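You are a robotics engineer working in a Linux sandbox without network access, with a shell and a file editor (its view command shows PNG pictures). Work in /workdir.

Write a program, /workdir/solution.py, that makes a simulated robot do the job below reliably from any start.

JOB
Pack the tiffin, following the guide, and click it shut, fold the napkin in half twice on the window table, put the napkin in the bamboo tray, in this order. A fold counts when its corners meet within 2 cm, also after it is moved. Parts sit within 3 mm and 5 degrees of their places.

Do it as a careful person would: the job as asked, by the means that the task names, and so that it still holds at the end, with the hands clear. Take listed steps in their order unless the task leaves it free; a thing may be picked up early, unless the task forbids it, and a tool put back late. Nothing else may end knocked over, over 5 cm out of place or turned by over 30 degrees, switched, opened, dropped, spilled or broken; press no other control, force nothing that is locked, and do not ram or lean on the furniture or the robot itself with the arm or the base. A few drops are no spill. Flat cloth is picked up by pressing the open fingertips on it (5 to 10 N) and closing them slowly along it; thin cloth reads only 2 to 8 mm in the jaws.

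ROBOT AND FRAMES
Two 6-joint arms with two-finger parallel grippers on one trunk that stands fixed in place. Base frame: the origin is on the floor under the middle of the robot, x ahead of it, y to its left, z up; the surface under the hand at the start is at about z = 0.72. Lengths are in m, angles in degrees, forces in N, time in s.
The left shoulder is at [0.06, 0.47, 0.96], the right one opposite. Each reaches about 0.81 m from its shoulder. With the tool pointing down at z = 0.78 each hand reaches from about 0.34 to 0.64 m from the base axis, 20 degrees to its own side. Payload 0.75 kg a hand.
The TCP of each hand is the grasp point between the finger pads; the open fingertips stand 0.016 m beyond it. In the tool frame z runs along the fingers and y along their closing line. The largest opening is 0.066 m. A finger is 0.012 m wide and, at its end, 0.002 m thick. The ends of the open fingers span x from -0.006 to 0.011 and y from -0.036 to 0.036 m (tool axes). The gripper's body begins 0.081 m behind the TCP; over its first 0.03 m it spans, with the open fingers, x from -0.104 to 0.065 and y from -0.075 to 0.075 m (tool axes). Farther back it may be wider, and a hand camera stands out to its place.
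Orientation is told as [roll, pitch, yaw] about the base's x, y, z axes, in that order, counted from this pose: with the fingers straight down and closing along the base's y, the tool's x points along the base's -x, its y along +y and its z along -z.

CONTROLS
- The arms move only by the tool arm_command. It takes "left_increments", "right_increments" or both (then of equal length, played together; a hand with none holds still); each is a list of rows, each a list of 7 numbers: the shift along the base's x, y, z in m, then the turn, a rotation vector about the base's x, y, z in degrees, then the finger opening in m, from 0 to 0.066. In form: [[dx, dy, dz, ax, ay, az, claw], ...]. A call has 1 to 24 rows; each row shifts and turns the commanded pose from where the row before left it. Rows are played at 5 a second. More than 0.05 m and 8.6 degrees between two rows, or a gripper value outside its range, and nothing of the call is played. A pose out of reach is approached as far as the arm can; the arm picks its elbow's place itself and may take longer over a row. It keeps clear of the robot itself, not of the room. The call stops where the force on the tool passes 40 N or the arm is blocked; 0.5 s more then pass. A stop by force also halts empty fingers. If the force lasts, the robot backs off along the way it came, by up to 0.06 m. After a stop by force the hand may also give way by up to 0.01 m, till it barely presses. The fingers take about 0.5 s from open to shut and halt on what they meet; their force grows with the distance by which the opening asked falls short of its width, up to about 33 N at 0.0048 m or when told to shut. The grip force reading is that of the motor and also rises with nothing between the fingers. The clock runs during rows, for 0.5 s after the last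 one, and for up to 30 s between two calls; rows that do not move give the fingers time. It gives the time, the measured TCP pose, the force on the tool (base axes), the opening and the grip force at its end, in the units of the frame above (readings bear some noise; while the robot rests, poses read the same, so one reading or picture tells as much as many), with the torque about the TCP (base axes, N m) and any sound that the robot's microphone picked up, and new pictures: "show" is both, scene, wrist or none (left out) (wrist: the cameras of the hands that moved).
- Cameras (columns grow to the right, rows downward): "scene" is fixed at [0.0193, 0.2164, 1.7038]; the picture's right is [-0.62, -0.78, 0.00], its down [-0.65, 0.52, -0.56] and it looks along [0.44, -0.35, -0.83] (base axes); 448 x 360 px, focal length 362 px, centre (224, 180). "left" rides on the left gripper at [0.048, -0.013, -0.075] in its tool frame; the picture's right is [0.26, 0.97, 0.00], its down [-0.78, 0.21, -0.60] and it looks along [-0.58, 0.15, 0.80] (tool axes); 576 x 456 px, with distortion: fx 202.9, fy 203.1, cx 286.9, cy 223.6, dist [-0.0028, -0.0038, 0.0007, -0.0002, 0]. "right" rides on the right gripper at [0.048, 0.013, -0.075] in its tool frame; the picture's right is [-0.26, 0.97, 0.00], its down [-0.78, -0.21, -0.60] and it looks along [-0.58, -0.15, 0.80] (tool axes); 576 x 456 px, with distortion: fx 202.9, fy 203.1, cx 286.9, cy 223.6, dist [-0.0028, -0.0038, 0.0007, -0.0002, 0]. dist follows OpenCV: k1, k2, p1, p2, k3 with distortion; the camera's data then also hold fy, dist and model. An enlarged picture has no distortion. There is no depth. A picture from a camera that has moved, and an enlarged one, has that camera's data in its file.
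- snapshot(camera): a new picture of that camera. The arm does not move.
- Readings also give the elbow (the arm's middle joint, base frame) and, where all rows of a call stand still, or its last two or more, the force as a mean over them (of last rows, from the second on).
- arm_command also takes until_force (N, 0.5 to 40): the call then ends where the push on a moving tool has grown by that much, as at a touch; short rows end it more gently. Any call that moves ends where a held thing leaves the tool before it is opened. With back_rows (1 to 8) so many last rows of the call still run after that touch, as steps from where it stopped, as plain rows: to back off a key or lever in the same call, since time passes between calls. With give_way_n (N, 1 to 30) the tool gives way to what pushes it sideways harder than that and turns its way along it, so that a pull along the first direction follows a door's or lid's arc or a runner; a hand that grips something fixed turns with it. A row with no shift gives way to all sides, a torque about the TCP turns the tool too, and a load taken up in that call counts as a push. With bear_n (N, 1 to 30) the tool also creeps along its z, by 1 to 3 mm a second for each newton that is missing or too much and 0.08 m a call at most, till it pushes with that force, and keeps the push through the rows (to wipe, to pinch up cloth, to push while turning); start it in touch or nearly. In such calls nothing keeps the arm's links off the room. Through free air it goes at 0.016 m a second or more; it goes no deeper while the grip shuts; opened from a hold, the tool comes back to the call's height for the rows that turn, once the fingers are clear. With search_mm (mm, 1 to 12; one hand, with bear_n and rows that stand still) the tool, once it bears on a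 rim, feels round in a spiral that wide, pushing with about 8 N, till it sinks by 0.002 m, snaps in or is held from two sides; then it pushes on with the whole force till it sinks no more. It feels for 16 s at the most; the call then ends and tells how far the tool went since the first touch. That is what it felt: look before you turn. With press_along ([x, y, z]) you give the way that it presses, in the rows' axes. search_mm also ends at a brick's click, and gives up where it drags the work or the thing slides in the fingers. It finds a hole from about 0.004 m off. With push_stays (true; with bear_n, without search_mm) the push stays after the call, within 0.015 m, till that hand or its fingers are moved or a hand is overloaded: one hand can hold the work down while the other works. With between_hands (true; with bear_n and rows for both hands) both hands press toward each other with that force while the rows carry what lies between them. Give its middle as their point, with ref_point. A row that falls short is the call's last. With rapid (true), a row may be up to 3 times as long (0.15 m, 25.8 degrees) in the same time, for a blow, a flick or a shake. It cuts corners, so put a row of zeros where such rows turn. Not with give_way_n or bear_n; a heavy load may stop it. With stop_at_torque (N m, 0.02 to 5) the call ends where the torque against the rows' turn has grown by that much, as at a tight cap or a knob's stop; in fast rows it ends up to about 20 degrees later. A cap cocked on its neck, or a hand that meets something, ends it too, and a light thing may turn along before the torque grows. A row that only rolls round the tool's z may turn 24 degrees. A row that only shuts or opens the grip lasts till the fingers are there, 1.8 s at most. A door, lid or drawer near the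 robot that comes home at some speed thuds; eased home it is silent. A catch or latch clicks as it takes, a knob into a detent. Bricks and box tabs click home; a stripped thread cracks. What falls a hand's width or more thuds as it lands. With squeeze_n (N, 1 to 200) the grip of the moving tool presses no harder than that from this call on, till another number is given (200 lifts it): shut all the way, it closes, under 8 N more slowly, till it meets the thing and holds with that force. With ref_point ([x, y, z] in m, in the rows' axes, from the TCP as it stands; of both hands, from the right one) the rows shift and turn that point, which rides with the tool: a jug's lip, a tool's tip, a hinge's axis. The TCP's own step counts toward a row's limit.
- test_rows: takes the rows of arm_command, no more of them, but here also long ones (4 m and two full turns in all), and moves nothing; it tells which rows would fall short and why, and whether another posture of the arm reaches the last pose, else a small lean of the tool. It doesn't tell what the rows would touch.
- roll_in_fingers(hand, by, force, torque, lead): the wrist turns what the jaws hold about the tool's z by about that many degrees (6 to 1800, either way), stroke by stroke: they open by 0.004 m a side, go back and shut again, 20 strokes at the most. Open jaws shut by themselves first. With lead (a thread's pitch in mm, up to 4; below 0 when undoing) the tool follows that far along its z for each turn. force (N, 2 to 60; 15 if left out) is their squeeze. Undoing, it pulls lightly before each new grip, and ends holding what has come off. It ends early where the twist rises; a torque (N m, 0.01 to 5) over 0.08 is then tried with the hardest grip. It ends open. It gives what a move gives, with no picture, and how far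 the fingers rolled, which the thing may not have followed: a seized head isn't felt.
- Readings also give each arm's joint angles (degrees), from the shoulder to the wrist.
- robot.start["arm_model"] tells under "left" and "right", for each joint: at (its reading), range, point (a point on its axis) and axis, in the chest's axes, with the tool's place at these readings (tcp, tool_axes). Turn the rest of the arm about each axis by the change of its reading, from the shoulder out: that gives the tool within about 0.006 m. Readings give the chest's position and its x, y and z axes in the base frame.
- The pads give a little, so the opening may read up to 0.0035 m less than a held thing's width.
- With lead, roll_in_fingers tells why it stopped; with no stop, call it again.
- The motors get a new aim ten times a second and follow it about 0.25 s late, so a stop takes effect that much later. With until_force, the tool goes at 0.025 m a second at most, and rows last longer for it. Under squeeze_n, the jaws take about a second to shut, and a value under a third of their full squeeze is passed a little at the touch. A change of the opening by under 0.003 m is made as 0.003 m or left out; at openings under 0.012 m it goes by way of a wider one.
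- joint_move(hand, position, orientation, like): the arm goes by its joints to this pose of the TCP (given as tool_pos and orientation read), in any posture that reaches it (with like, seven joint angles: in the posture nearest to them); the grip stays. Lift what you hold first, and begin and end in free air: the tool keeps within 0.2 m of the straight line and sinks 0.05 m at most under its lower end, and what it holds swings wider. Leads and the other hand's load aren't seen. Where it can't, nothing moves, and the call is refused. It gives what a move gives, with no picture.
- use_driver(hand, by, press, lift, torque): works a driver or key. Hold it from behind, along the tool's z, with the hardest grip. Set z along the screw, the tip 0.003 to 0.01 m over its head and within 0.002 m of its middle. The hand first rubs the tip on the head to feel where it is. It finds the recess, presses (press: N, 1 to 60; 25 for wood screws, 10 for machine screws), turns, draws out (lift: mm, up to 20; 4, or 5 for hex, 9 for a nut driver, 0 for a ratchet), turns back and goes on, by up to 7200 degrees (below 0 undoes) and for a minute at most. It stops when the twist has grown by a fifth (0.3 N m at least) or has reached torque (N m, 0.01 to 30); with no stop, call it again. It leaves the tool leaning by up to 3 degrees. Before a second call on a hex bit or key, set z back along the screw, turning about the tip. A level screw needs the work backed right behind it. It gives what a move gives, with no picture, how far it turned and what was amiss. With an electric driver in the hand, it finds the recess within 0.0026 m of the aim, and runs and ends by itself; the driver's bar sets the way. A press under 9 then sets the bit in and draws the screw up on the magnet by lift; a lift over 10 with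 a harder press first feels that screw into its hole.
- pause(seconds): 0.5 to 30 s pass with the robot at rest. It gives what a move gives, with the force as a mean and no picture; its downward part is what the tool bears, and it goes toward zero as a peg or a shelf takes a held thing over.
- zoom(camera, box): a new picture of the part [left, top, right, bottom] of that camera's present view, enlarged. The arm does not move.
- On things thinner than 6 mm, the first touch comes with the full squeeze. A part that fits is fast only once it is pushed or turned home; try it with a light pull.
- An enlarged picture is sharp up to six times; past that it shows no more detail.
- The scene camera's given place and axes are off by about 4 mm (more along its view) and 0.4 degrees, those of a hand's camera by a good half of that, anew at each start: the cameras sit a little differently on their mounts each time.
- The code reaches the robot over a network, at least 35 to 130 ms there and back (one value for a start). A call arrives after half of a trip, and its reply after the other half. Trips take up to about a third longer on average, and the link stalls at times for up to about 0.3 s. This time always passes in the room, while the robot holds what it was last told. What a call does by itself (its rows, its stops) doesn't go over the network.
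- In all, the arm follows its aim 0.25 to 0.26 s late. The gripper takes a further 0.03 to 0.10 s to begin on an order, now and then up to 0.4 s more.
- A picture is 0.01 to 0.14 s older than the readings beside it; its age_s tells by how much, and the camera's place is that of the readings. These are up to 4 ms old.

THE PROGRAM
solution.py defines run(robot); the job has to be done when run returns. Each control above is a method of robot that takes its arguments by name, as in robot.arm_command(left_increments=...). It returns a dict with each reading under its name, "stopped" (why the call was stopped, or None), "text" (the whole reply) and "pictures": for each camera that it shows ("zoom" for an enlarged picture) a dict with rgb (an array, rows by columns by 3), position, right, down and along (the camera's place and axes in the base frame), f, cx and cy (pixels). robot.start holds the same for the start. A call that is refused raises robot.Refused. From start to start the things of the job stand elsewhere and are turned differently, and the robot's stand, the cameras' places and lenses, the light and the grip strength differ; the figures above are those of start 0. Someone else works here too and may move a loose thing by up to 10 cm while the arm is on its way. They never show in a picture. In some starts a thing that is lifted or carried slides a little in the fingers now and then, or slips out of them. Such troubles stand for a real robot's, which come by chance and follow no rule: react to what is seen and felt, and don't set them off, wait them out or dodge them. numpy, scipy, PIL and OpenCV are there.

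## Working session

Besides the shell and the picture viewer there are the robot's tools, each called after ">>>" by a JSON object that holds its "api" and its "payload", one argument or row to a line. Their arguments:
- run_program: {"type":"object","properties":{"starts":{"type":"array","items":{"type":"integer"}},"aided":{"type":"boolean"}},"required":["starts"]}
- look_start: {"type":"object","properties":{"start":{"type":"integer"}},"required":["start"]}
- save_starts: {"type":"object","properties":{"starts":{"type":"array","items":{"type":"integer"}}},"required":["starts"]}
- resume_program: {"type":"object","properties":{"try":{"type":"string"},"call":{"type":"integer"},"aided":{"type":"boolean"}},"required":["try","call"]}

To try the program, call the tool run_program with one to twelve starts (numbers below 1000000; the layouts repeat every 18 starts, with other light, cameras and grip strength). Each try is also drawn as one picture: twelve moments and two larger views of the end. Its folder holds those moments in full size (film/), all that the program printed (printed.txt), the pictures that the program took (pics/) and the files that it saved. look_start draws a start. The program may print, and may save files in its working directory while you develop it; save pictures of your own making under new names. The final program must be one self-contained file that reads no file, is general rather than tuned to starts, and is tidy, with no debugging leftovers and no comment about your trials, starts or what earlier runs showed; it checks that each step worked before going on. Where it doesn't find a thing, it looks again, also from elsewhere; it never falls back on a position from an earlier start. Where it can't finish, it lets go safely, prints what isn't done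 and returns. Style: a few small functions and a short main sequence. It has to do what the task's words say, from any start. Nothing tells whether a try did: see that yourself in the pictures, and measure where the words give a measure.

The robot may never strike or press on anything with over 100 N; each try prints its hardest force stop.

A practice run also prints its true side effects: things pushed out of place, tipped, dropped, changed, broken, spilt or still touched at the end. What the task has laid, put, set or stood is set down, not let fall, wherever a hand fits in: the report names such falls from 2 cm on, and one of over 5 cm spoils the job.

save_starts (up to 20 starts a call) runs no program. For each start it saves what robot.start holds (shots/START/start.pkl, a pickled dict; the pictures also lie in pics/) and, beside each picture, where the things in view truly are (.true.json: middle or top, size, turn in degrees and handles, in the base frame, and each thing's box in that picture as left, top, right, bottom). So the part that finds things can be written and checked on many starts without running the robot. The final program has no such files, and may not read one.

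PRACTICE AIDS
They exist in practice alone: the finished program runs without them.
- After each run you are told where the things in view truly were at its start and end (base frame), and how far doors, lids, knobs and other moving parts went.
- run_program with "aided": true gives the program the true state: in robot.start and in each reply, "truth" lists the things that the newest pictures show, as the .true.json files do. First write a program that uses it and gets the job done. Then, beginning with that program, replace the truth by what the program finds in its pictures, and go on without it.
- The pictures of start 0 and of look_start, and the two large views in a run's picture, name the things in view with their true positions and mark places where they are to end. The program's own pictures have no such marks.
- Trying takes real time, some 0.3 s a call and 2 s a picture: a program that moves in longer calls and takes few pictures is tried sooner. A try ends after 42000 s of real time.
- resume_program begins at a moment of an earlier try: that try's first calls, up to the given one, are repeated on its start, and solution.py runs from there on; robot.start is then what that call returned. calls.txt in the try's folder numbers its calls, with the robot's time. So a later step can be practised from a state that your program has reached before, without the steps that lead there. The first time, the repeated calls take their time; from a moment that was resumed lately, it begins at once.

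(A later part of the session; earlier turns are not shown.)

View /workdir/runs/232_start287/z.png

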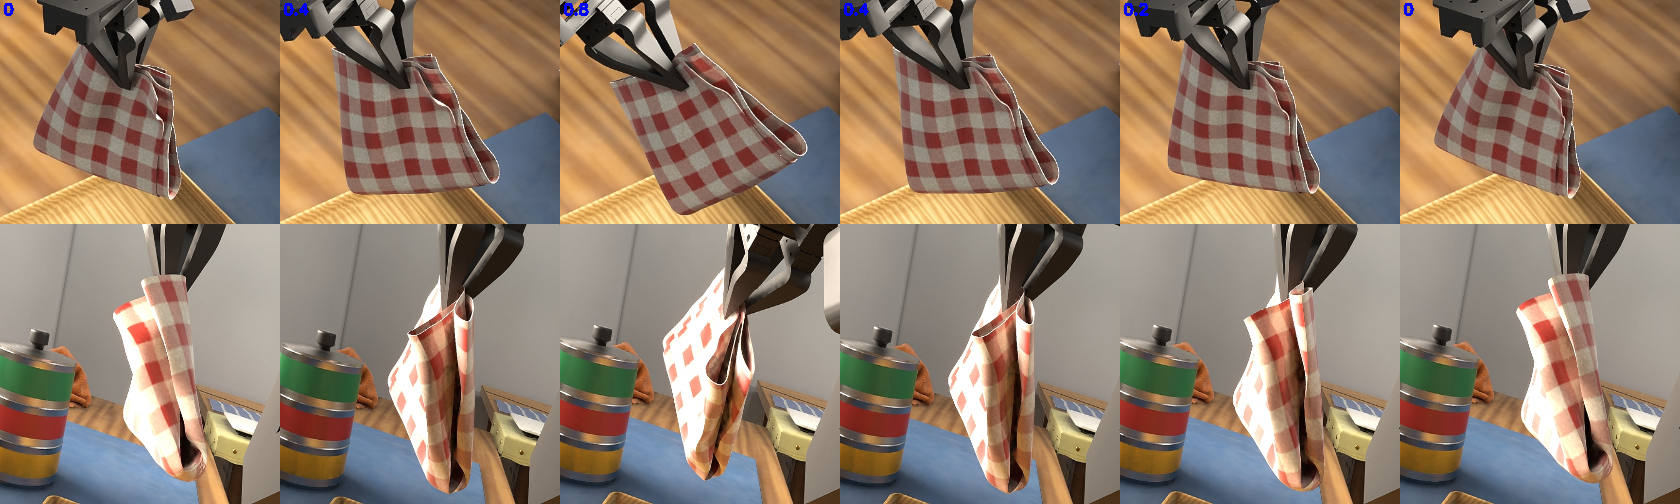

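```bash
cd /workdir && cat > body0.py <<'E'
def pose(along,height,lean,tilt=0,side=.022): return tip_pose(at(pos+along*heading(way)+side*heading(way+np.pi/2),TRAY_FLOOR+height),leaning(-lean,way)@hand_pose(way-np.pi/2,tilt,way+np.pi/2))
def sc(tag=''):
    im=d.scene(R.tip+[.03,-.01,-.01],.075)['pictures']['zoom']['rgb']; im=cv2.resize(im[...,::-1],(250,200)); cv2.putText(im,tag,(3,14),0,.5,(255,0,0),2); return im
def lc():
    u=d.look(L).project(R.tip+[.03,0,-.01]); h=50
    im2=robot.zoom(camera='left',box=[max(0,u[0]-h*1.25),max(0,u[1]-h),min(576,u[0]+h*1.25),min(456,u[1]+h)])['pictures']['zoom']['rgb']; return cv2.resize(im2[::-1,::-1,::-1],(250,200))
def rc(): return cv2.resize(d.look(R).rgb[:240,140:440,::-1].clip(0,255).astype(np.uint8),(250,200))
def cycle(tag,path,stops=(3,4,5)):
    row=[]; k=0
    for s in stops:
        sweep({R:[pose(*p) for p in path[k:s]]},.012); k=s; row.append(sc(tag))
    row.append(lc()); sweep({R:[pose(*p) for p in path[k:]]},.012); row+=[lc(),rc()]; ims.append(np.hstack(row)); cv2.imwrite('z.png',np.vstack(ims))
def up():
    sweep({R:[pose(.03,.05,.5),pose(0,.13,.2,.3),pose(0,.19,0,.8),pose(0,.19,0,0)]},.02)
def leans(ls,ts=(0,)*7): return [(a,h,l,t) for (a,h,_),l,t in zip(INTO_TRAY,ls,ts)]
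L.move(*L.reaching(at(pos+[.12,.27,0],.82),hand_pose(-np.pi/2-.3,1.0,-np.pi/2-.3)))
E
cat body0.py - > body.py <<'E'
cycle('base',INTO_TRAY); up()
cycle('lean+',leans((0,.1,.3,.4,.45,.5,.7))); up()
cycle('lean++',leans((0,.25,.5,.6,.7,.7,.7))); up()
cycle('tilt',leans((0,0,.1,.2,.3,.4,.7),(.3,.3,.3,.3,.2,0,0))); up()
cycle('base',INTO_TRAY)
E
```

```text
(no output)
```

>>> {"api": "resume_program", "payload": {
  "try": "230_start287",
  "call": 666,
  "aided": true
}}

```text
start 287: the program ran to its end; ended at 973 s after 75 calls; force stops 0; side effects: tf napkin is still touched; picture: runs/233_start287/film.png
truly, at the start (base frame, m): yellow rice tin middle [0.53, -0.465, 0.752], turned -90.0 degrees; roti roll middle [0.294, -0.465, 0.739], turned 0.0 degrees; roti roll middle [0.354, -0.465, 0.739], turned 0.0 degrees; roti roll middle [0.414, -0.465, 0.739], turned 0.0 degrees; laddoo sweet middle [0.501, -0.255, 0.747], turned -90.0 degrees; laddoo sweet middle [0.497, -0.363, 0.747], turned 170.0 degrees; laddoo sweet middle [0.578, -0.21, 0.747], turned 98.0 degrees; laddoo sweet middle [0.572, -0.277, 0.747], turned 101.0 degrees; red tiffin tin middle [0.335, -0.602, 0.752], turned -90.0 degrees; green tiffin tin middle [0.42, -0.728, 0.755], turned -90.0 degrees; tiffin lid middle [0.52, -0.615, 0.744], turned -90.0 degrees; napkin middle [0.355, 0.082, 0.72], its own corners [[0.226, 0.223, 0.721], [0.214, -0.037, 0.721], [0.477, -0.052, 0.721], [0.488, 0.207, 0.722]], 100% lying open; window table top [0.605, -0.45, 0.72], turned -90.0 degrees; tray top [0.367, -0.292, 0.733], turned -90.0 degrees; bamboo tray middle [0.367, -0.292, 0.739], turned -90.0 degrees; blue board middle [0.435, -0.49, 0.724], turned -90.0 degrees
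truly, at the end (base frame, m): yellow rice tin middle [0.532, -0.465, 0.752], turned -91.0 degrees; red tiffin tin middle [0.532, -0.465, 0.792], turned -91.0 degrees; green tiffin tin middle [0.532, -0.465, 0.835], turned -90.0 degrees; tiffin lid middle [0.532, -0.465, 0.871], turned -90.0 degrees; napkin middle [0.368, -0.294, 0.742], its own corners [[0.311, -0.246, 0.761], [0.31, -0.234, 0.739], [0.305, -0.238, 0.744], [0.307, -0.241, 0.759]], 24% lying open; tray top [0.367, -0.292, 0.733], turned -90.0 degrees; bamboo tray middle [0.367, -0.292, 0.739], turned -90.0 degrees; blue board middle [0.435, -0.49, 0.724], turned -90.0 degrees; tiffin guide middle [0.738, -0.356, 0.853], turned -94.0 degrees
```

View /workdir/runs/233_start287/z.png

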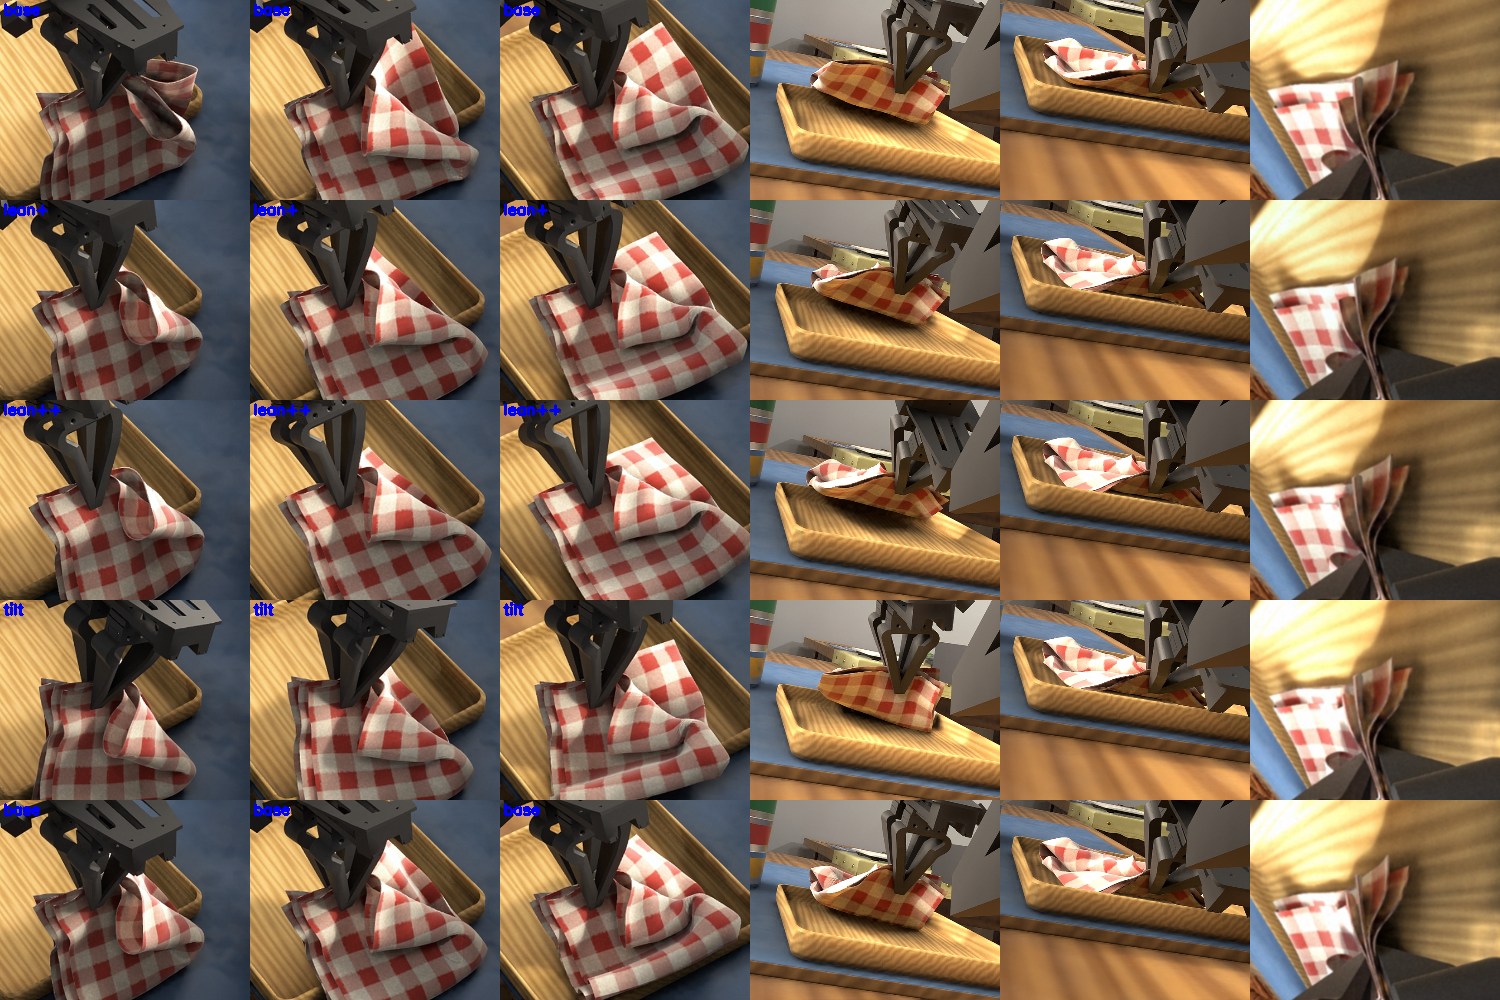

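```bash
cd /workdir && python3 - <<'E'
s=open('body0.py').read()
s=s[:s.index('def cycle')]+'''def cycle(tag,path,stops=(3,4,5,9)):
    row=[]; k=0
    for s in stops:
        sweep({R:[pose(*p) for p in path[k:s]]},.012); k=s; row.append(sc(tag))
    ims.append(np.hstack(row)); cv2.imwrite('z.png',np.vstack(ims))
def leans(ls,ts=(0,)*7): return [(a,h,l,t) for (a,h,_),l,t in zip(INTO_TRAY,ls,ts)]
'''
open('body0.py','w').write(s); open('body.py','w').write(s+"cycle(TAG,eval(PATH))\n")
s=open('t92.py').read(); s=s.replace("    L.opening=OPEN; L.move(","    0 and L.move("); open('t92.py','w').write(s)
V=[('lean+','leans((0,.1,.3,.4,.45,.5,.7))'),('tilt','leans((0,0,.1,.2,.3,.4,.7),(.3,.3,.3,.3,.2,0,0))')]
open('var.txt','w').write(str([dict(FROM='230_start287',TAG=a,PATH=b) for a,b in V])); open('k.txt','w').write('0')
E
cat t_common.py t_h.py t_tif.py t92.py > t.py; ./build.sh t.py
```

```text
(no output)
```

>>> {"api": "resume_program", "payload": {
  "try": "230_start287",
  "call": 666,
  "aided": true
}}

```text
start 287: the program ran to its end; ended at 894 s after 12 calls; force stops 0; side effects: tf napkin is still touched; picture: runs/234_start287/film.png
truly, at the start (base frame, m): yellow rice tin middle [0.53, -0.465, 0.752], turned -90.0 degrees; roti roll middle [0.294, -0.465, 0.739], turned 0.0 degrees; roti roll middle [0.354, -0.465, 0.739], turned 0.0 degrees; roti roll middle [0.414, -0.465, 0.739], turned 0.0 degrees; laddoo sweet middle [0.501, -0.255, 0.747], turned -90.0 degrees; laddoo sweet middle [0.497, -0.363, 0.747], turned 170.0 degrees; laddoo sweet middle [0.578, -0.21, 0.747], turned 98.0 degrees; laddoo sweet middle [0.572, -0.277, 0.747], turned 101.0 degrees; red tiffin tin middle [0.335, -0.602, 0.752], turned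 -90.0 degrees; green tiffin tin middle [0.42, -0.728, 0.755], turned -90.0 degrees; tiffin lid middle [0.52, -0.615, 0.744], turned -90.0 degrees; napkin middle [0.355, 0.082, 0.72], its own corners [[0.226, 0.223, 0.721], [0.214, -0.037, 0.721], [0.477, -0.052, 0.721], [0.488, 0.207, 0.722]], 100% lying open; window table top [0.605, -0.45, 0.72], turned -90.0 degrees; tray top [0.367, -0.292, 0.733], turned -90.0 degrees; bamboo tray middle [0.367, -0.292, 0.739], turned -90.0 degrees; blue board middle [0.435, -0.49, 0.724], turned -90.0 degrees
truly, at the end (base frame, m): yellow rice tin middle [0.532, -0.465, 0.752], turned -91.0 degrees; red tiffin tin middle [0.532, -0.465, 0.792], turned -91.0 degrees; green tiffin tin middle [0.532, -0.465, 0.835], turned -90.0 degrees; tiffin lid middle [0.532, -0.465, 0.871], turned -90.0 degrees; napkin middle [0.365, -0.296, 0.742], its own corners [[0.313, -0.246, 0.766], [0.314, -0.231, 0.739], [0.306, -0.235, 0.747], [0.308, -0.242, 0.76]], 24% lying open; tray top [0.367, -0.292, 0.733], turned -90.0 degrees; bamboo tray middle [0.367, -0.292, 0.739], turned -90.0 degrees; blue board middle [0.435, -0.49, 0.724], turned -90.0 degrees; tiffin guide middle [0.738, -0.356, 0.853], turned -94.0 degrees
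```

>>> {"api": "resume_program", "payload": {
  "try": "230_start287",
  "call": 666,
  "aided": true
}}

```text
start 287: the program ran to its end; ended at 894 s after 12 calls; force stops 0; side effects: tf napkin is still touched; picture: runs/235_start287/film.png
truly, at the start (base frame, m): yellow rice tin middle [0.53, -0.465, 0.752], turned -90.0 degrees; roti roll middle [0.294, -0.465, 0.739], turned 0.0 degrees; roti roll middle [0.354, -0.465, 0.739], turned 0.0 degrees; roti roll middle [0.414, -0.465, 0.739], turned 0.0 degrees; laddoo sweet middle [0.501, -0.255, 0.747], turned -90.0 degrees; laddoo sweet middle [0.497, -0.363, 0.747], turned 170.0 degrees; laddoo sweet middle [0.578, -0.21, 0.747], turned 98.0 degrees; laddoo sweet middle [0.572, -0.277, 0.747], turned 101.0 degrees; red tiffin tin middle [0.335, -0.602, 0.752], turned -90.0 degrees; green tiffin tin middle [0.42, -0.728, 0.755], turned -90.0 degrees; tiffin lid middle [0.52, -0.615, 0.744], turned -90.0 degrees; napkin middle [0.355, 0.082, 0.72], its own corners [[0.226, 0.223, 0.721], [0.214, -0.037, 0.721], [0.477, -0.052, 0.721], [0.488, 0.207, 0.722]], 100% lying open; window table top [0.605, -0.45, 0.72], turned -90.0 degrees; tray top [0.367, -0.292, 0.733], turned -90.0 degrees; bamboo tray middle [0.367, -0.292, 0.739], turned -90.0 degrees; blue board middle [0.435, -0.49, 0.724], turned -90.0 degrees
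truly, at the end (base frame, m): yellow rice tin middle [0.532, -0.465, 0.752], turned -91.0 degrees; red tiffin tin middle [0.532, -0.465, 0.792], turned -91.0 degrees; green tiffin tin middle [0.532, -0.465, 0.835], turned -90.0 degrees; tiffin lid middle [0.532, -0.465, 0.871], turned -90.0 degrees; napkin middle [0.367, -0.297, 0.742], its own corners [[0.314, -0.25, 0.766], [0.314, -0.235, 0.74], [0.309, -0.236, 0.746], [0.31, -0.246, 0.761]], 24% lying open; tray top [0.367, -0.292, 0.733], turned -90.0 degrees; bamboo tray middle [0.367, -0.292, 0.739], turned -90.0 degrees; blue board middle [0.435, -0.49, 0.724], turned -90.0 degrees; tiffin guide middle [0.738, -0.356, 0.853], turned -94.0 degrees
```

```bash
cd /workdir && cat > zs.py <<'E'
import cv2,sys,glob,numpy as np
cv2.imwrite('b.png',np.vstack([cv2.imread(f) for k in sys.argv[1:] for f in sorted(glob.glob('runs/%s_*/z.png'%k))]))
E
python3 zs.py 234 235
```

```text
(no output)
```

View /workdir/b.png

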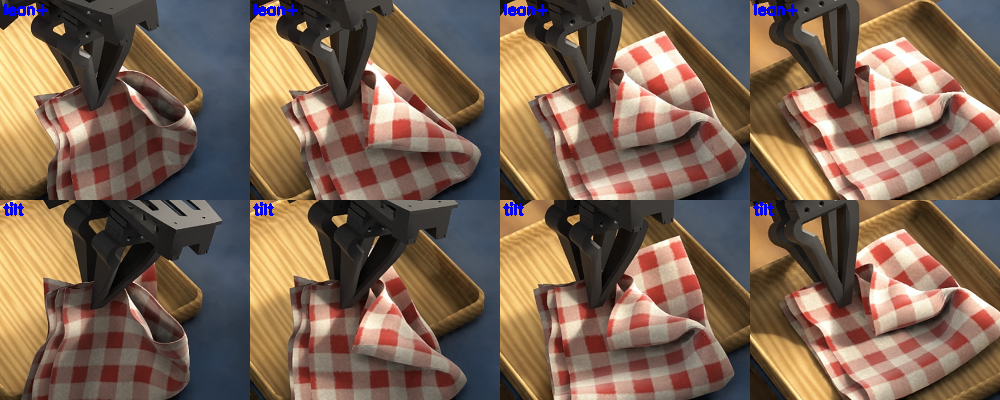

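```bash
cd /workdir; sed -n 643,666p runs/230_start287/calls.txt | cut -d' ' -f1,2 | tr '\n' ';'; python3 callof.py 194_start238 194_start240 194_start241 194_start244 198_start252 | awk '{print $1,$(NF-2),$(NF-1),$NF}'
```

```text
643 821.5;644 826.9;645 829.1;646 830.3;647 832.3;648 833.1;649 835.1;650 840.7;651 841.5;652 844.9;653 848.9;654 853.1;655 856.5;656 857.3;657 858.1;658 860.5;659 861.3;660 863.3;661 869.1;662 871.1;663 876.5;664 877.3;665 881.5;666 881.6;194_start238 682l=630 707r=654 721r=667
194_start240 640l=589 667r=614 680r=627
194_start241 649l=595 679r=624 693r=637
194_start244 676l=624 705r=651 719r=665
198_start252 664l=612 690r=636 702r=648
```

```bash
cd /workdir && cat body0.py - > body.py <<'E'
left,right=L,R; L.opening=0; R.opening=OPEN
print(TAG,mm(L.tip),mm(R.tip),end=' ')
left.move(*tip_pose(np.array([0.4, 0.0, 0.94]), hand_pose(-np.pi / 2, 0.75, -np.pi / 2)), step=0.02, within=0.004)
(inward, _, down), rot = left.rot.T, left.rot @ turn([0, np.pi / 2, 0])
right.move(*tip_pose(left.tip + OFF * down - 0.08 * inward, rot), within=0.003)
right.move(*tip_pose(left.tip + OFF * down + DEEP * inward, rot), step=0.01, within=0.0015); row=[rc()]
right.grip(0.0, 6, squeeze_n=200); print('w',R.width)
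left.grip(0.014, 2); left.move(left.pos - 0.06 * down, step=0.01); park(left)
side=.035-OFF
R.move(*pose(0,.19,0,0,side),step=.02); path=eval(PATH); k=0
for s in (3,5,9):
    sweep({R:[pose(*p,side=side) for p in path[k:s]]},.012); k=s; row.append(sc(TAG))
settle({R:pose(*path[-1],side=side)},.003); slip_out(R,way); R.move(R.pos+.07*UP); d.look(R)
row.append(cv2.resize(d.scene(pos,.09)['pictures']['zoom']['rgb'][...,::-1],(250,200))); cv2.imwrite('z.png',np.hstack(row))
E
python3 - <<'E'
V=[(.03,0),(.022,0)]
open('var.txt','w').write(str([dict(FROM='230_start287',TAG='%g %g'%(a,b),OFF=a,DEEP=b,PATH='INTO_TRAY') for a,b in V])); open('k.txt','w').write('0')
E
```

```text
(no output)
```

>>> {"api": "resume_program", "payload": {
  "try": "230_start287",
  "call": 654,
  "aided": true
}}

```text
start 287: the program ran to its end; ended at 900 s after 35 calls; force stops 0; side effects: none; picture: runs/236_start287/film.png
truly, at the start (base frame, m): yellow rice tin middle [0.53, -0.465, 0.752], turned -90.0 degrees; roti roll middle [0.294, -0.465, 0.739], turned 0.0 degrees; roti roll middle [0.354, -0.465, 0.739], turned 0.0 degrees; roti roll middle [0.414, -0.465, 0.739], turned 0.0 degrees; laddoo sweet middle [0.501, -0.255, 0.747], turned -90.0 degrees; laddoo sweet middle [0.497, -0.363, 0.747], turned 170.0 degrees; laddoo sweet middle [0.578, -0.21, 0.747], turned 98.0 degrees; laddoo sweet middle [0.572, -0.277, 0.747], turned 101.0 degrees; red tiffin tin middle [0.335, -0.602, 0.752], turned -90.0 degrees; green tiffin tin middle [0.42, -0.728, 0.755], turned -90.0 degrees; tiffin lid middle [0.52, -0.615, 0.744], turned -90.0 degrees; napkin middle [0.355, 0.082, 0.72], its own corners [[0.226, 0.223, 0.721], [0.214, -0.037, 0.721], [0.477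, -0.052, 0.721], [0.488, 0.207, 0.722]], 100% lying open; window table top [0.605, -0.45, 0.72], turned -90.0 degrees; tray top [0.367, -0.292, 0.733], turned -90.0 degrees; bamboo tray middle [0.367, -0.292, 0.739], turned -90.0 degrees; blue board middle [0.435, -0.49, 0.724], turned -90.0 degrees
truly, at the end (base frame, m): yellow rice tin middle [0.532, -0.465, 0.752], turned -91.0 degrees; roti roll middle [0.533, -0.488, 0.783], turned -91.0 degrees; roti roll middle [0.532, -0.465, 0.783], turned -91.0 degrees; laddoo sweet middle [0.513, -0.484, 0.831], turned -63.0 degrees; red tiffin tin middle [0.532, -0.465, 0.792], turned -91.0 degrees; green tiffin tin middle [0.532, -0.465, 0.835], turned -90.0 degrees; tiffin lid middle [0.532, -0.465, 0.871], turned -90.0 degrees; napkin middle [0.368, -0.294, 0.738], its own corners [[0.31, -0.234, 0.736], [0.363, -0.281, 0.733], [0.303, -0.233, 0.734], [0.305, -0.234, 0.735]], 26% lying open; window table top [0.605, -0.45, 0.72], turned -90.0 degrees; tray top [0.367, -0.292, 0.733], turned -90.0 degrees; bamboo tray middle [0.367, -0.292, 0.739], turned -90.0 degrees; blue board middle [0.435, -0.49, 0.724], turned -90.0 degrees; tiffin guide middle [0.738, -0.356, 0.853], turned -94.0 degrees
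0.03 0 [403, -1, 939] [310, -328, 970] w 0.0025
```

View /workdir/runs/236_start287/z.png

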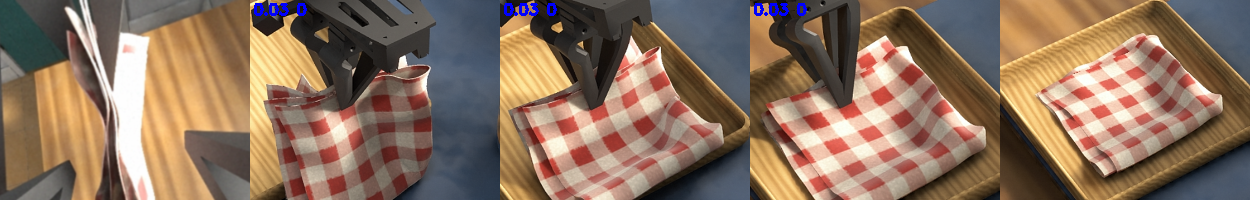

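```bash
cd /workdir; python3 - <<'E'
V=[(.023,0),(.018,0)]
open('var.txt','w').write(str([dict(FROM='230_start287',TAG='%g %g'%(a,b),OFF=a,DEEP=b,PATH='INTO_TRAY') for a,b in V])); open('k.txt','w').write('0')
E
```

```text
(no output)
```

>>> {"api": "resume_program", "payload": {
  "try": "230_start287",
  "call": 654,
  "aided": true
}}

```text
start 287: the program ran to its end; ended at 908 s after 34 calls; force stops 0; side effects: none; picture: runs/237_start287/film.png
truly, at the start (base frame, m): yellow rice tin middle [0.53, -0.465, 0.752], turned -90.0 degrees; roti roll middle [0.294, -0.465, 0.739], turned 0.0 degrees; roti roll middle [0.354, -0.465, 0.739], turned 0.0 degrees; roti roll middle [0.414, -0.465, 0.739], turned 0.0 degrees; laddoo sweet middle [0.501, -0.255, 0.747], turned -90.0 degrees; laddoo sweet middle [0.497, -0.363, 0.747], turned 170.0 degrees; laddoo sweet middle [0.578, -0.21, 0.747], turned 98.0 degrees; laddoo sweet middle [0.572, -0.277, 0.747], turned 101.0 degrees; red tiffin tin middle [0.335, -0.602, 0.752], turned -90.0 degrees; green tiffin tin middle [0.42, -0.728, 0.755], turned -90.0 degrees; tiffin lid middle [0.52, -0.615, 0.744], turned -90.0 degrees; napkin middle [0.355, 0.082, 0.72], its own corners [[0.226, 0.223, 0.721], [0.214, -0.037, 0.721], [0.477, -0.052, 0.721], [0.488, 0.207, 0.722]], 100% lying open; window table top [0.605, -0.45, 0.72], turned -90.0 degrees; tray top [0.367, -0.292, 0.733], turned -90.0 degrees; bamboo tray middle [0.367, -0.292, 0.739], turned -90.0 degrees; blue board middle [0.435, -0.49, 0.724], turned -90.0 degrees
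truly, at the end (base frame, m): yellow rice tin middle [0.532, -0.465, 0.752], turned -91.0 degrees; red tiffin tin middle [0.532, -0.465, 0.792], turned -91.0 degrees; green tiffin tin middle [0.532, -0.465, 0.835], turned -90.0 degrees; tiffin lid middle [0.532, -0.465, 0.871], turned -90.0 degrees; napkin middle [0.366, -0.293, 0.738], its own corners [[0.306, -0.235, 0.737], [0.299, -0.237, 0.734], [0.3, -0.235, 0.734], [0.303, -0.235, 0.737]], 27% lying open; window table top [0.605, -0.45, 0.72], turned -90.0 degrees; tray top [0.367, -0.292, 0.733], turned -90.0 degrees; bamboo tray middle [0.367, -0.292, 0.739], turned -90.0 degrees; blue board middle [0.435, -0.49, 0.724], turned -90.0 degrees; tiffin guide middle [0.738, -0.356, 0.853], turned -94.0 degrees
0.023 0 [403, -1, 939] [310, -328, 970] w 0.0031
```

>>> {"api": "resume_program", "payload": {
  "try": "230_start287",
  "call": 654,
  "aided": true
}}

```text
start 287: the program ran to its end; ended at 902 s after 32 calls; force stops 0; side effects: none; picture: runs/238_start287/film.png
truly, at the start (base frame, m): yellow rice tin middle [0.53, -0.465, 0.752], turned -90.0 degrees; roti roll middle [0.294, -0.465, 0.739], turned 0.0 degrees; roti roll middle [0.354, -0.465, 0.739], turned 0.0 degrees; roti roll middle [0.414, -0.465, 0.739], turned 0.0 degrees; laddoo sweet middle [0.501, -0.255, 0.747], turned -90.0 degrees; laddoo sweet middle [0.497, -0.363, 0.747], turned 170.0 degrees; laddoo sweet middle [0.578, -0.21, 0.747], turned 98.0 degrees; laddoo sweet middle [0.572, -0.277, 0.747], turned 101.0 degrees; red tiffin tin middle [0.335, -0.602, 0.752], turned -90.0 degrees; green tiffin tin middle [0.42, -0.728, 0.755], turned -90.0 degrees; tiffin lid middle [0.52, -0.615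, 0.744], turned -90.0 degrees; napkin middle [0.355, 0.082, 0.72], its own corners [[0.226, 0.223, 0.721], [0.214, -0.037, 0.721], [0.477, -0.052, 0.721], [0.488, 0.207, 0.722]], 100% lying open; window table top [0.605, -0.45, 0.72], turned -90.0 degrees; tray top [0.367, -0.292, 0.733], turned -90.0 degrees; bamboo tray middle [0.367, -0.292, 0.739], turned -90.0 degrees; blue board middle [0.435, -0.49, 0.724], turned -90.0 degrees
truly, at the end (base frame, m): yellow rice tin middle [0.532, -0.465, 0.752], turned -91.0 degrees; red tiffin tin middle [0.532, -0.465, 0.792], turned -91.0 degrees; green tiffin tin middle [0.532, -0.465, 0.835], turned -90.0 degrees; tiffin lid middle [0.532, -0.465, 0.871], turned -90.0 degrees; napkin middle [0.368, -0.294, 0.737], its own corners [[0.309, -0.236, 0.737], [0.301, -0.239, 0.734], [0.3, -0.236, 0.735], [0.305, -0.237, 0.736]], 27% lying open; window table top [0.605, -0.45, 0.72], turned -90.0 degrees; tray top [0.367, -0.292, 0.733], turned -90.0 degrees; bamboo tray middle [0.367, -0.292, 0.739], turned -90.0 degrees; blue board middle [0.435, -0.49, 0.724], turned -90.0 degrees; tiffin guide middle [0.738, -0.356, 0.853], turned -94.0 degrees
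0.018 0 [403, -1, 939] [310, -328, 970] w 0.0025
```

```bash
cd /workdir && python3 zs.py 237 238
```

```text
(no output)
```

View /workdir/b.png

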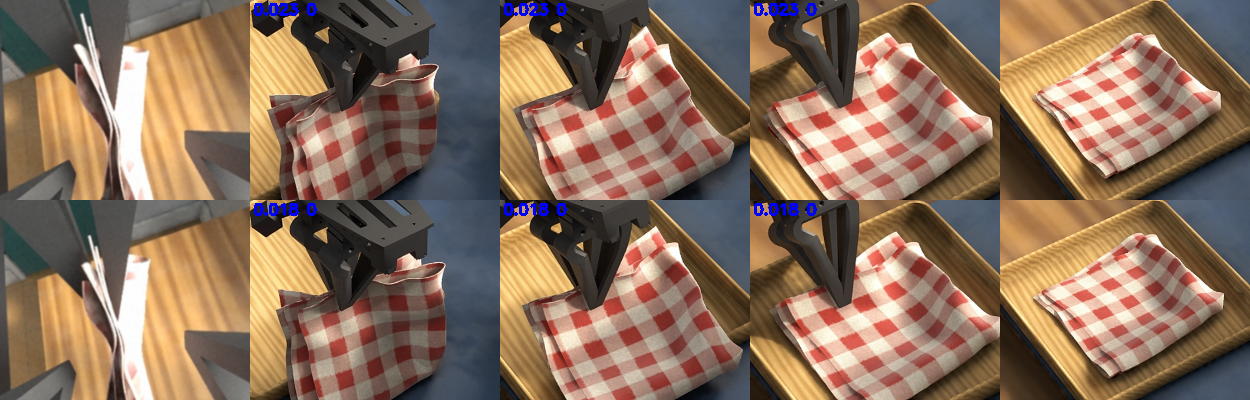

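```bash
cd /workdir; cat > an100.py <<'E'
from napviews import *
EAR={238,240,241,244,252,275,276,281,287,290}
def one(name):
    try:
        st=pickle.load(open('nv/'+name+'.pkl','rb')); s0=pickle.load(open('shots/0/start.pkl','rb'))
        A=Arm(FakeRobot(s0),'right'); A.offsets,A.mount=st['R']; v=final_views('runs/'+name,slice(-2,-1),'right',A)[1][0]
        if abs(v.tip[2]-.923)>.02: return None
        im=np.uint8(v.rgb.clip(0,255))[20:230,200:350].copy(); n=int(name[-3:]); cv2.putText(im,str(n),(2,14),0,.5,(255,0,0) if n in EAR else (0,90,0),2); im[[40,70],::3]=0
        return n in EAR,n,im
    except Exception as e: return None
names=[f[3:-4] for f in sorted(glob.glob('nv/*.pkl')) if f[3:6] in('194','198','204','228','230')]
R=sorted([r for r in map(one,names) if r],key=lambda r:(not r[0],r[1]))[:48]; ims=[r[2] for r in R]
while len(ims)%12: ims.append(ims[0]*0)
cv2.imwrite('b.png',np.vstack([np.hstack(ims[i:i+12]) for i in range(0,len(ims),12)])[...,::-1])
E
time OMP_NUM_THREADS=1 python3 an100.py
```

```text
Traceback (most recent call last):
  File "/workdir/an100.py", line 14, in <module>
    cv2.imwrite('b.png',np.vstack([np.hstack(ims[i:i+12]) for i in range(0,len(ims),12)])[...,::-1])
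                        ~~~~~~~~~^^^^^^^^^^^^^^^^^^^^^^^^^^^^^^^^^^^^^^^^^^^^^^^^^^^^^^^^
ValueError: need at least one array to concatenate

real	0m3.239s
user	0m2.838s
sys	0m0.628s
```

View /workdir/b.png

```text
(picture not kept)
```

```bash
cd /workdir && cat > an100.py <<'E'
import cv2,numpy as np,glob,os,sys
EAR={238,240,241,244,252,275,276,281,287,290}; R=[]
for r in [f for k in sys.argv[1:] for f in glob.glob('runs/%s_start*'%k)]:
    n=int(r[-3:]); f=sorted(glob.glob(r+'/pics/*.png'),key=lambda f:int(os.path.basename(f).split('_')[0]))[-2]
    if n in(258,279,288): continue
    im=cv2.imread(f)[30:200,215:345].copy(); cv2.putText(im,str(n),(2,14),0,.5,(0,0,255) if n in EAR else (0,90,0),2); im[[40,70],::3]=0; R.append((n not in EAR,n,im))
ims=[r[2] for r in sorted(R,key=lambda r:r[:2])][:48]
while len(ims)%12: ims.append(ims[0]*0)
cv2.imwrite('b.png',np.vstack([np.hstack(ims[i:i+12]) for i in range(0,len(ims),12)]))
E
python3 an100.py 194 198 204 228 230
```

```text
(no output)
```

View /workdir/b.png

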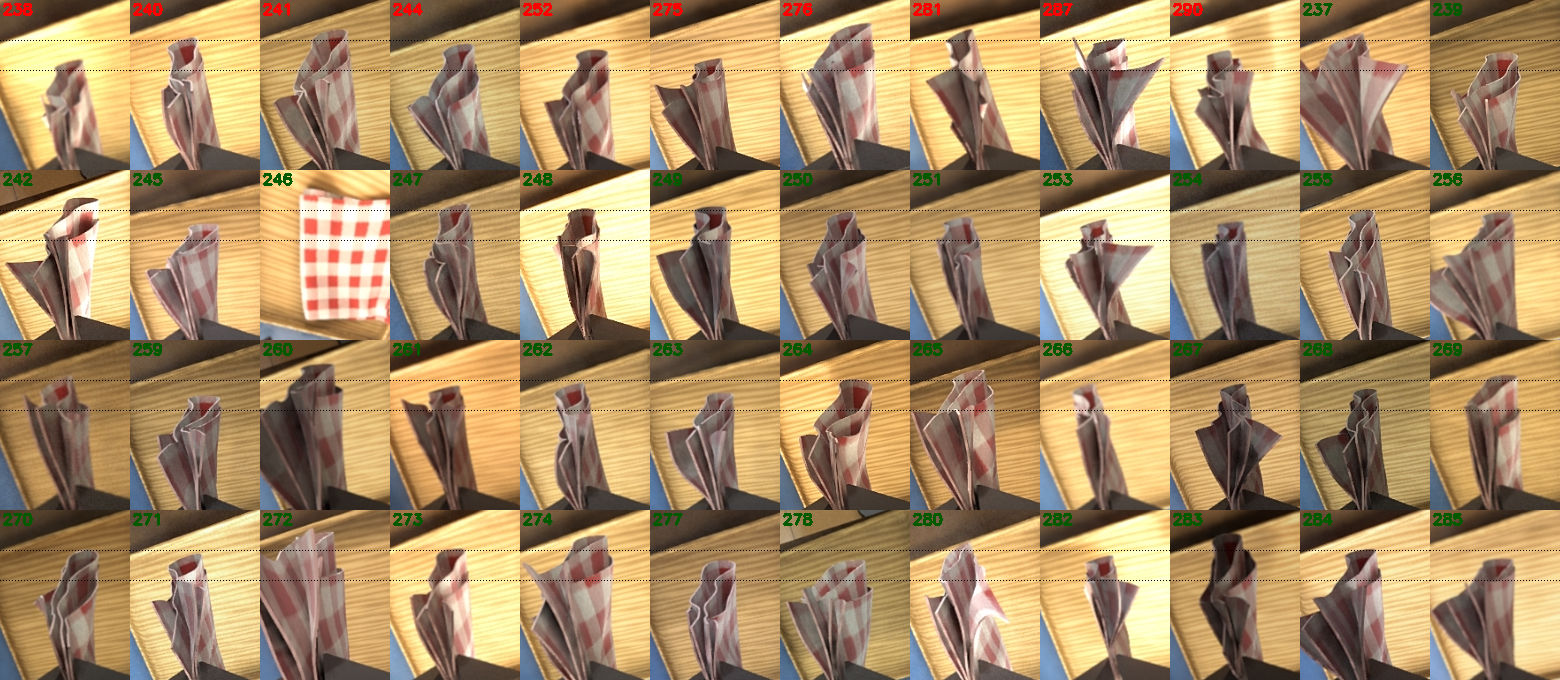

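```bash
cd /workdir && python3 - <<'E'
s=open('src/70_napkin.py').read()
a='''    right.opening = OPEN
    right.move(*tip_pose(left.tip + 0.013 * down - 0.08 * inward, rot), within=0.003)
'''
b='''    right.opening, spot = OPEN, left.tip + 0.02 * down                # held here, neither end of the hem flops over
    right.move(*tip_pose(spot - 0.08 * inward, rot), within=0.003)
'''
assert a in s; s=s.replace(a,b)
a="tip_pose(left.tip + (0.013 + depth / 3) * down + depth * inward, rot)"; assert a in s; s=s.replace(a,"tip_pose(spot + depth * inward, rot)")
a="+ 0.022 * heading(way + np.pi / 2), TRAY_FLOOR"; assert a in s; s=s.replace(a,"+ 0.015 * heading(way + np.pi / 2), TRAY_FLOOR")
open('src/70_napkin.py','w').write(s)
E
./final.sh; python3 unused.py; diff old/final_204.py solution.py; cp solution.py old/final_239.py; cp src/70_napkin.py old/70_napkin_Z.py
```

```text
0
1865 solution.py
undefined []
unused globals []
long 6 163
1282c1282
< BEARINGS = (0.0, FIRST_WAY, np.radians(148))
---
> BEARINGS = (0.0, FIRST_WAY, np.radians(125))
1413,1414c1413,1414
< def survey(arm, guess):
<     """The napkin's box from two views of one hand, taken over it; and the first view."""
---
> def survey(arm, guess, spin=0.0):
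>     """The box of the napkin, which has been turned by about spin, from two views of one hand over it; and the first view."""
1425c1425
<             box = cloth.box(BEARINGS[folds(cloth.box(FIRST_WAY)) or 0])
---
>             box = cloth.box(BEARINGS[folds(cloth.box(FIRST_WAY)) or 0] + spin)
1747,1748c1747,1748
<     right.opening = OPEN
<     right.move(*tip_pose(left.tip + 0.013 * down - 0.08 * inward, rot), within=0.003)
---
>     right.opening, spot = OPEN, left.tip + 0.02 * down                # held here, neither end of the hem flops over
>     right.move(*tip_pose(spot - 0.08 * inward, rot), within=0.003)
1750c1750
<         right.move(*tip_pose(left.tip + (0.013 + depth / 3) * down + depth * inward, rot), step=0.01, within=0.0015)
---
>         right.move(*tip_pose(spot + depth * inward, rot), step=0.01, within=0.0015)
1765c1765
<         return tip_pose(at(tray.pos + along * heading(way) + 0.022 * heading(way + np.pi / 2), TRAY_FLOOR + height), hand_pose(way - np.pi / 2, -lean, way))
---
>         return tip_pose(at(tray.pos + along * heading(way) + 0.015 * heading(way + np.pi / 2), TRAY_FLOOR + height), hand_pose(way - np.pi / 2, -lean, way))
1823c1823
<         box, _ = survey(left, guess)
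---
>         box, _ = survey(left, guess, np.radians(30))
```

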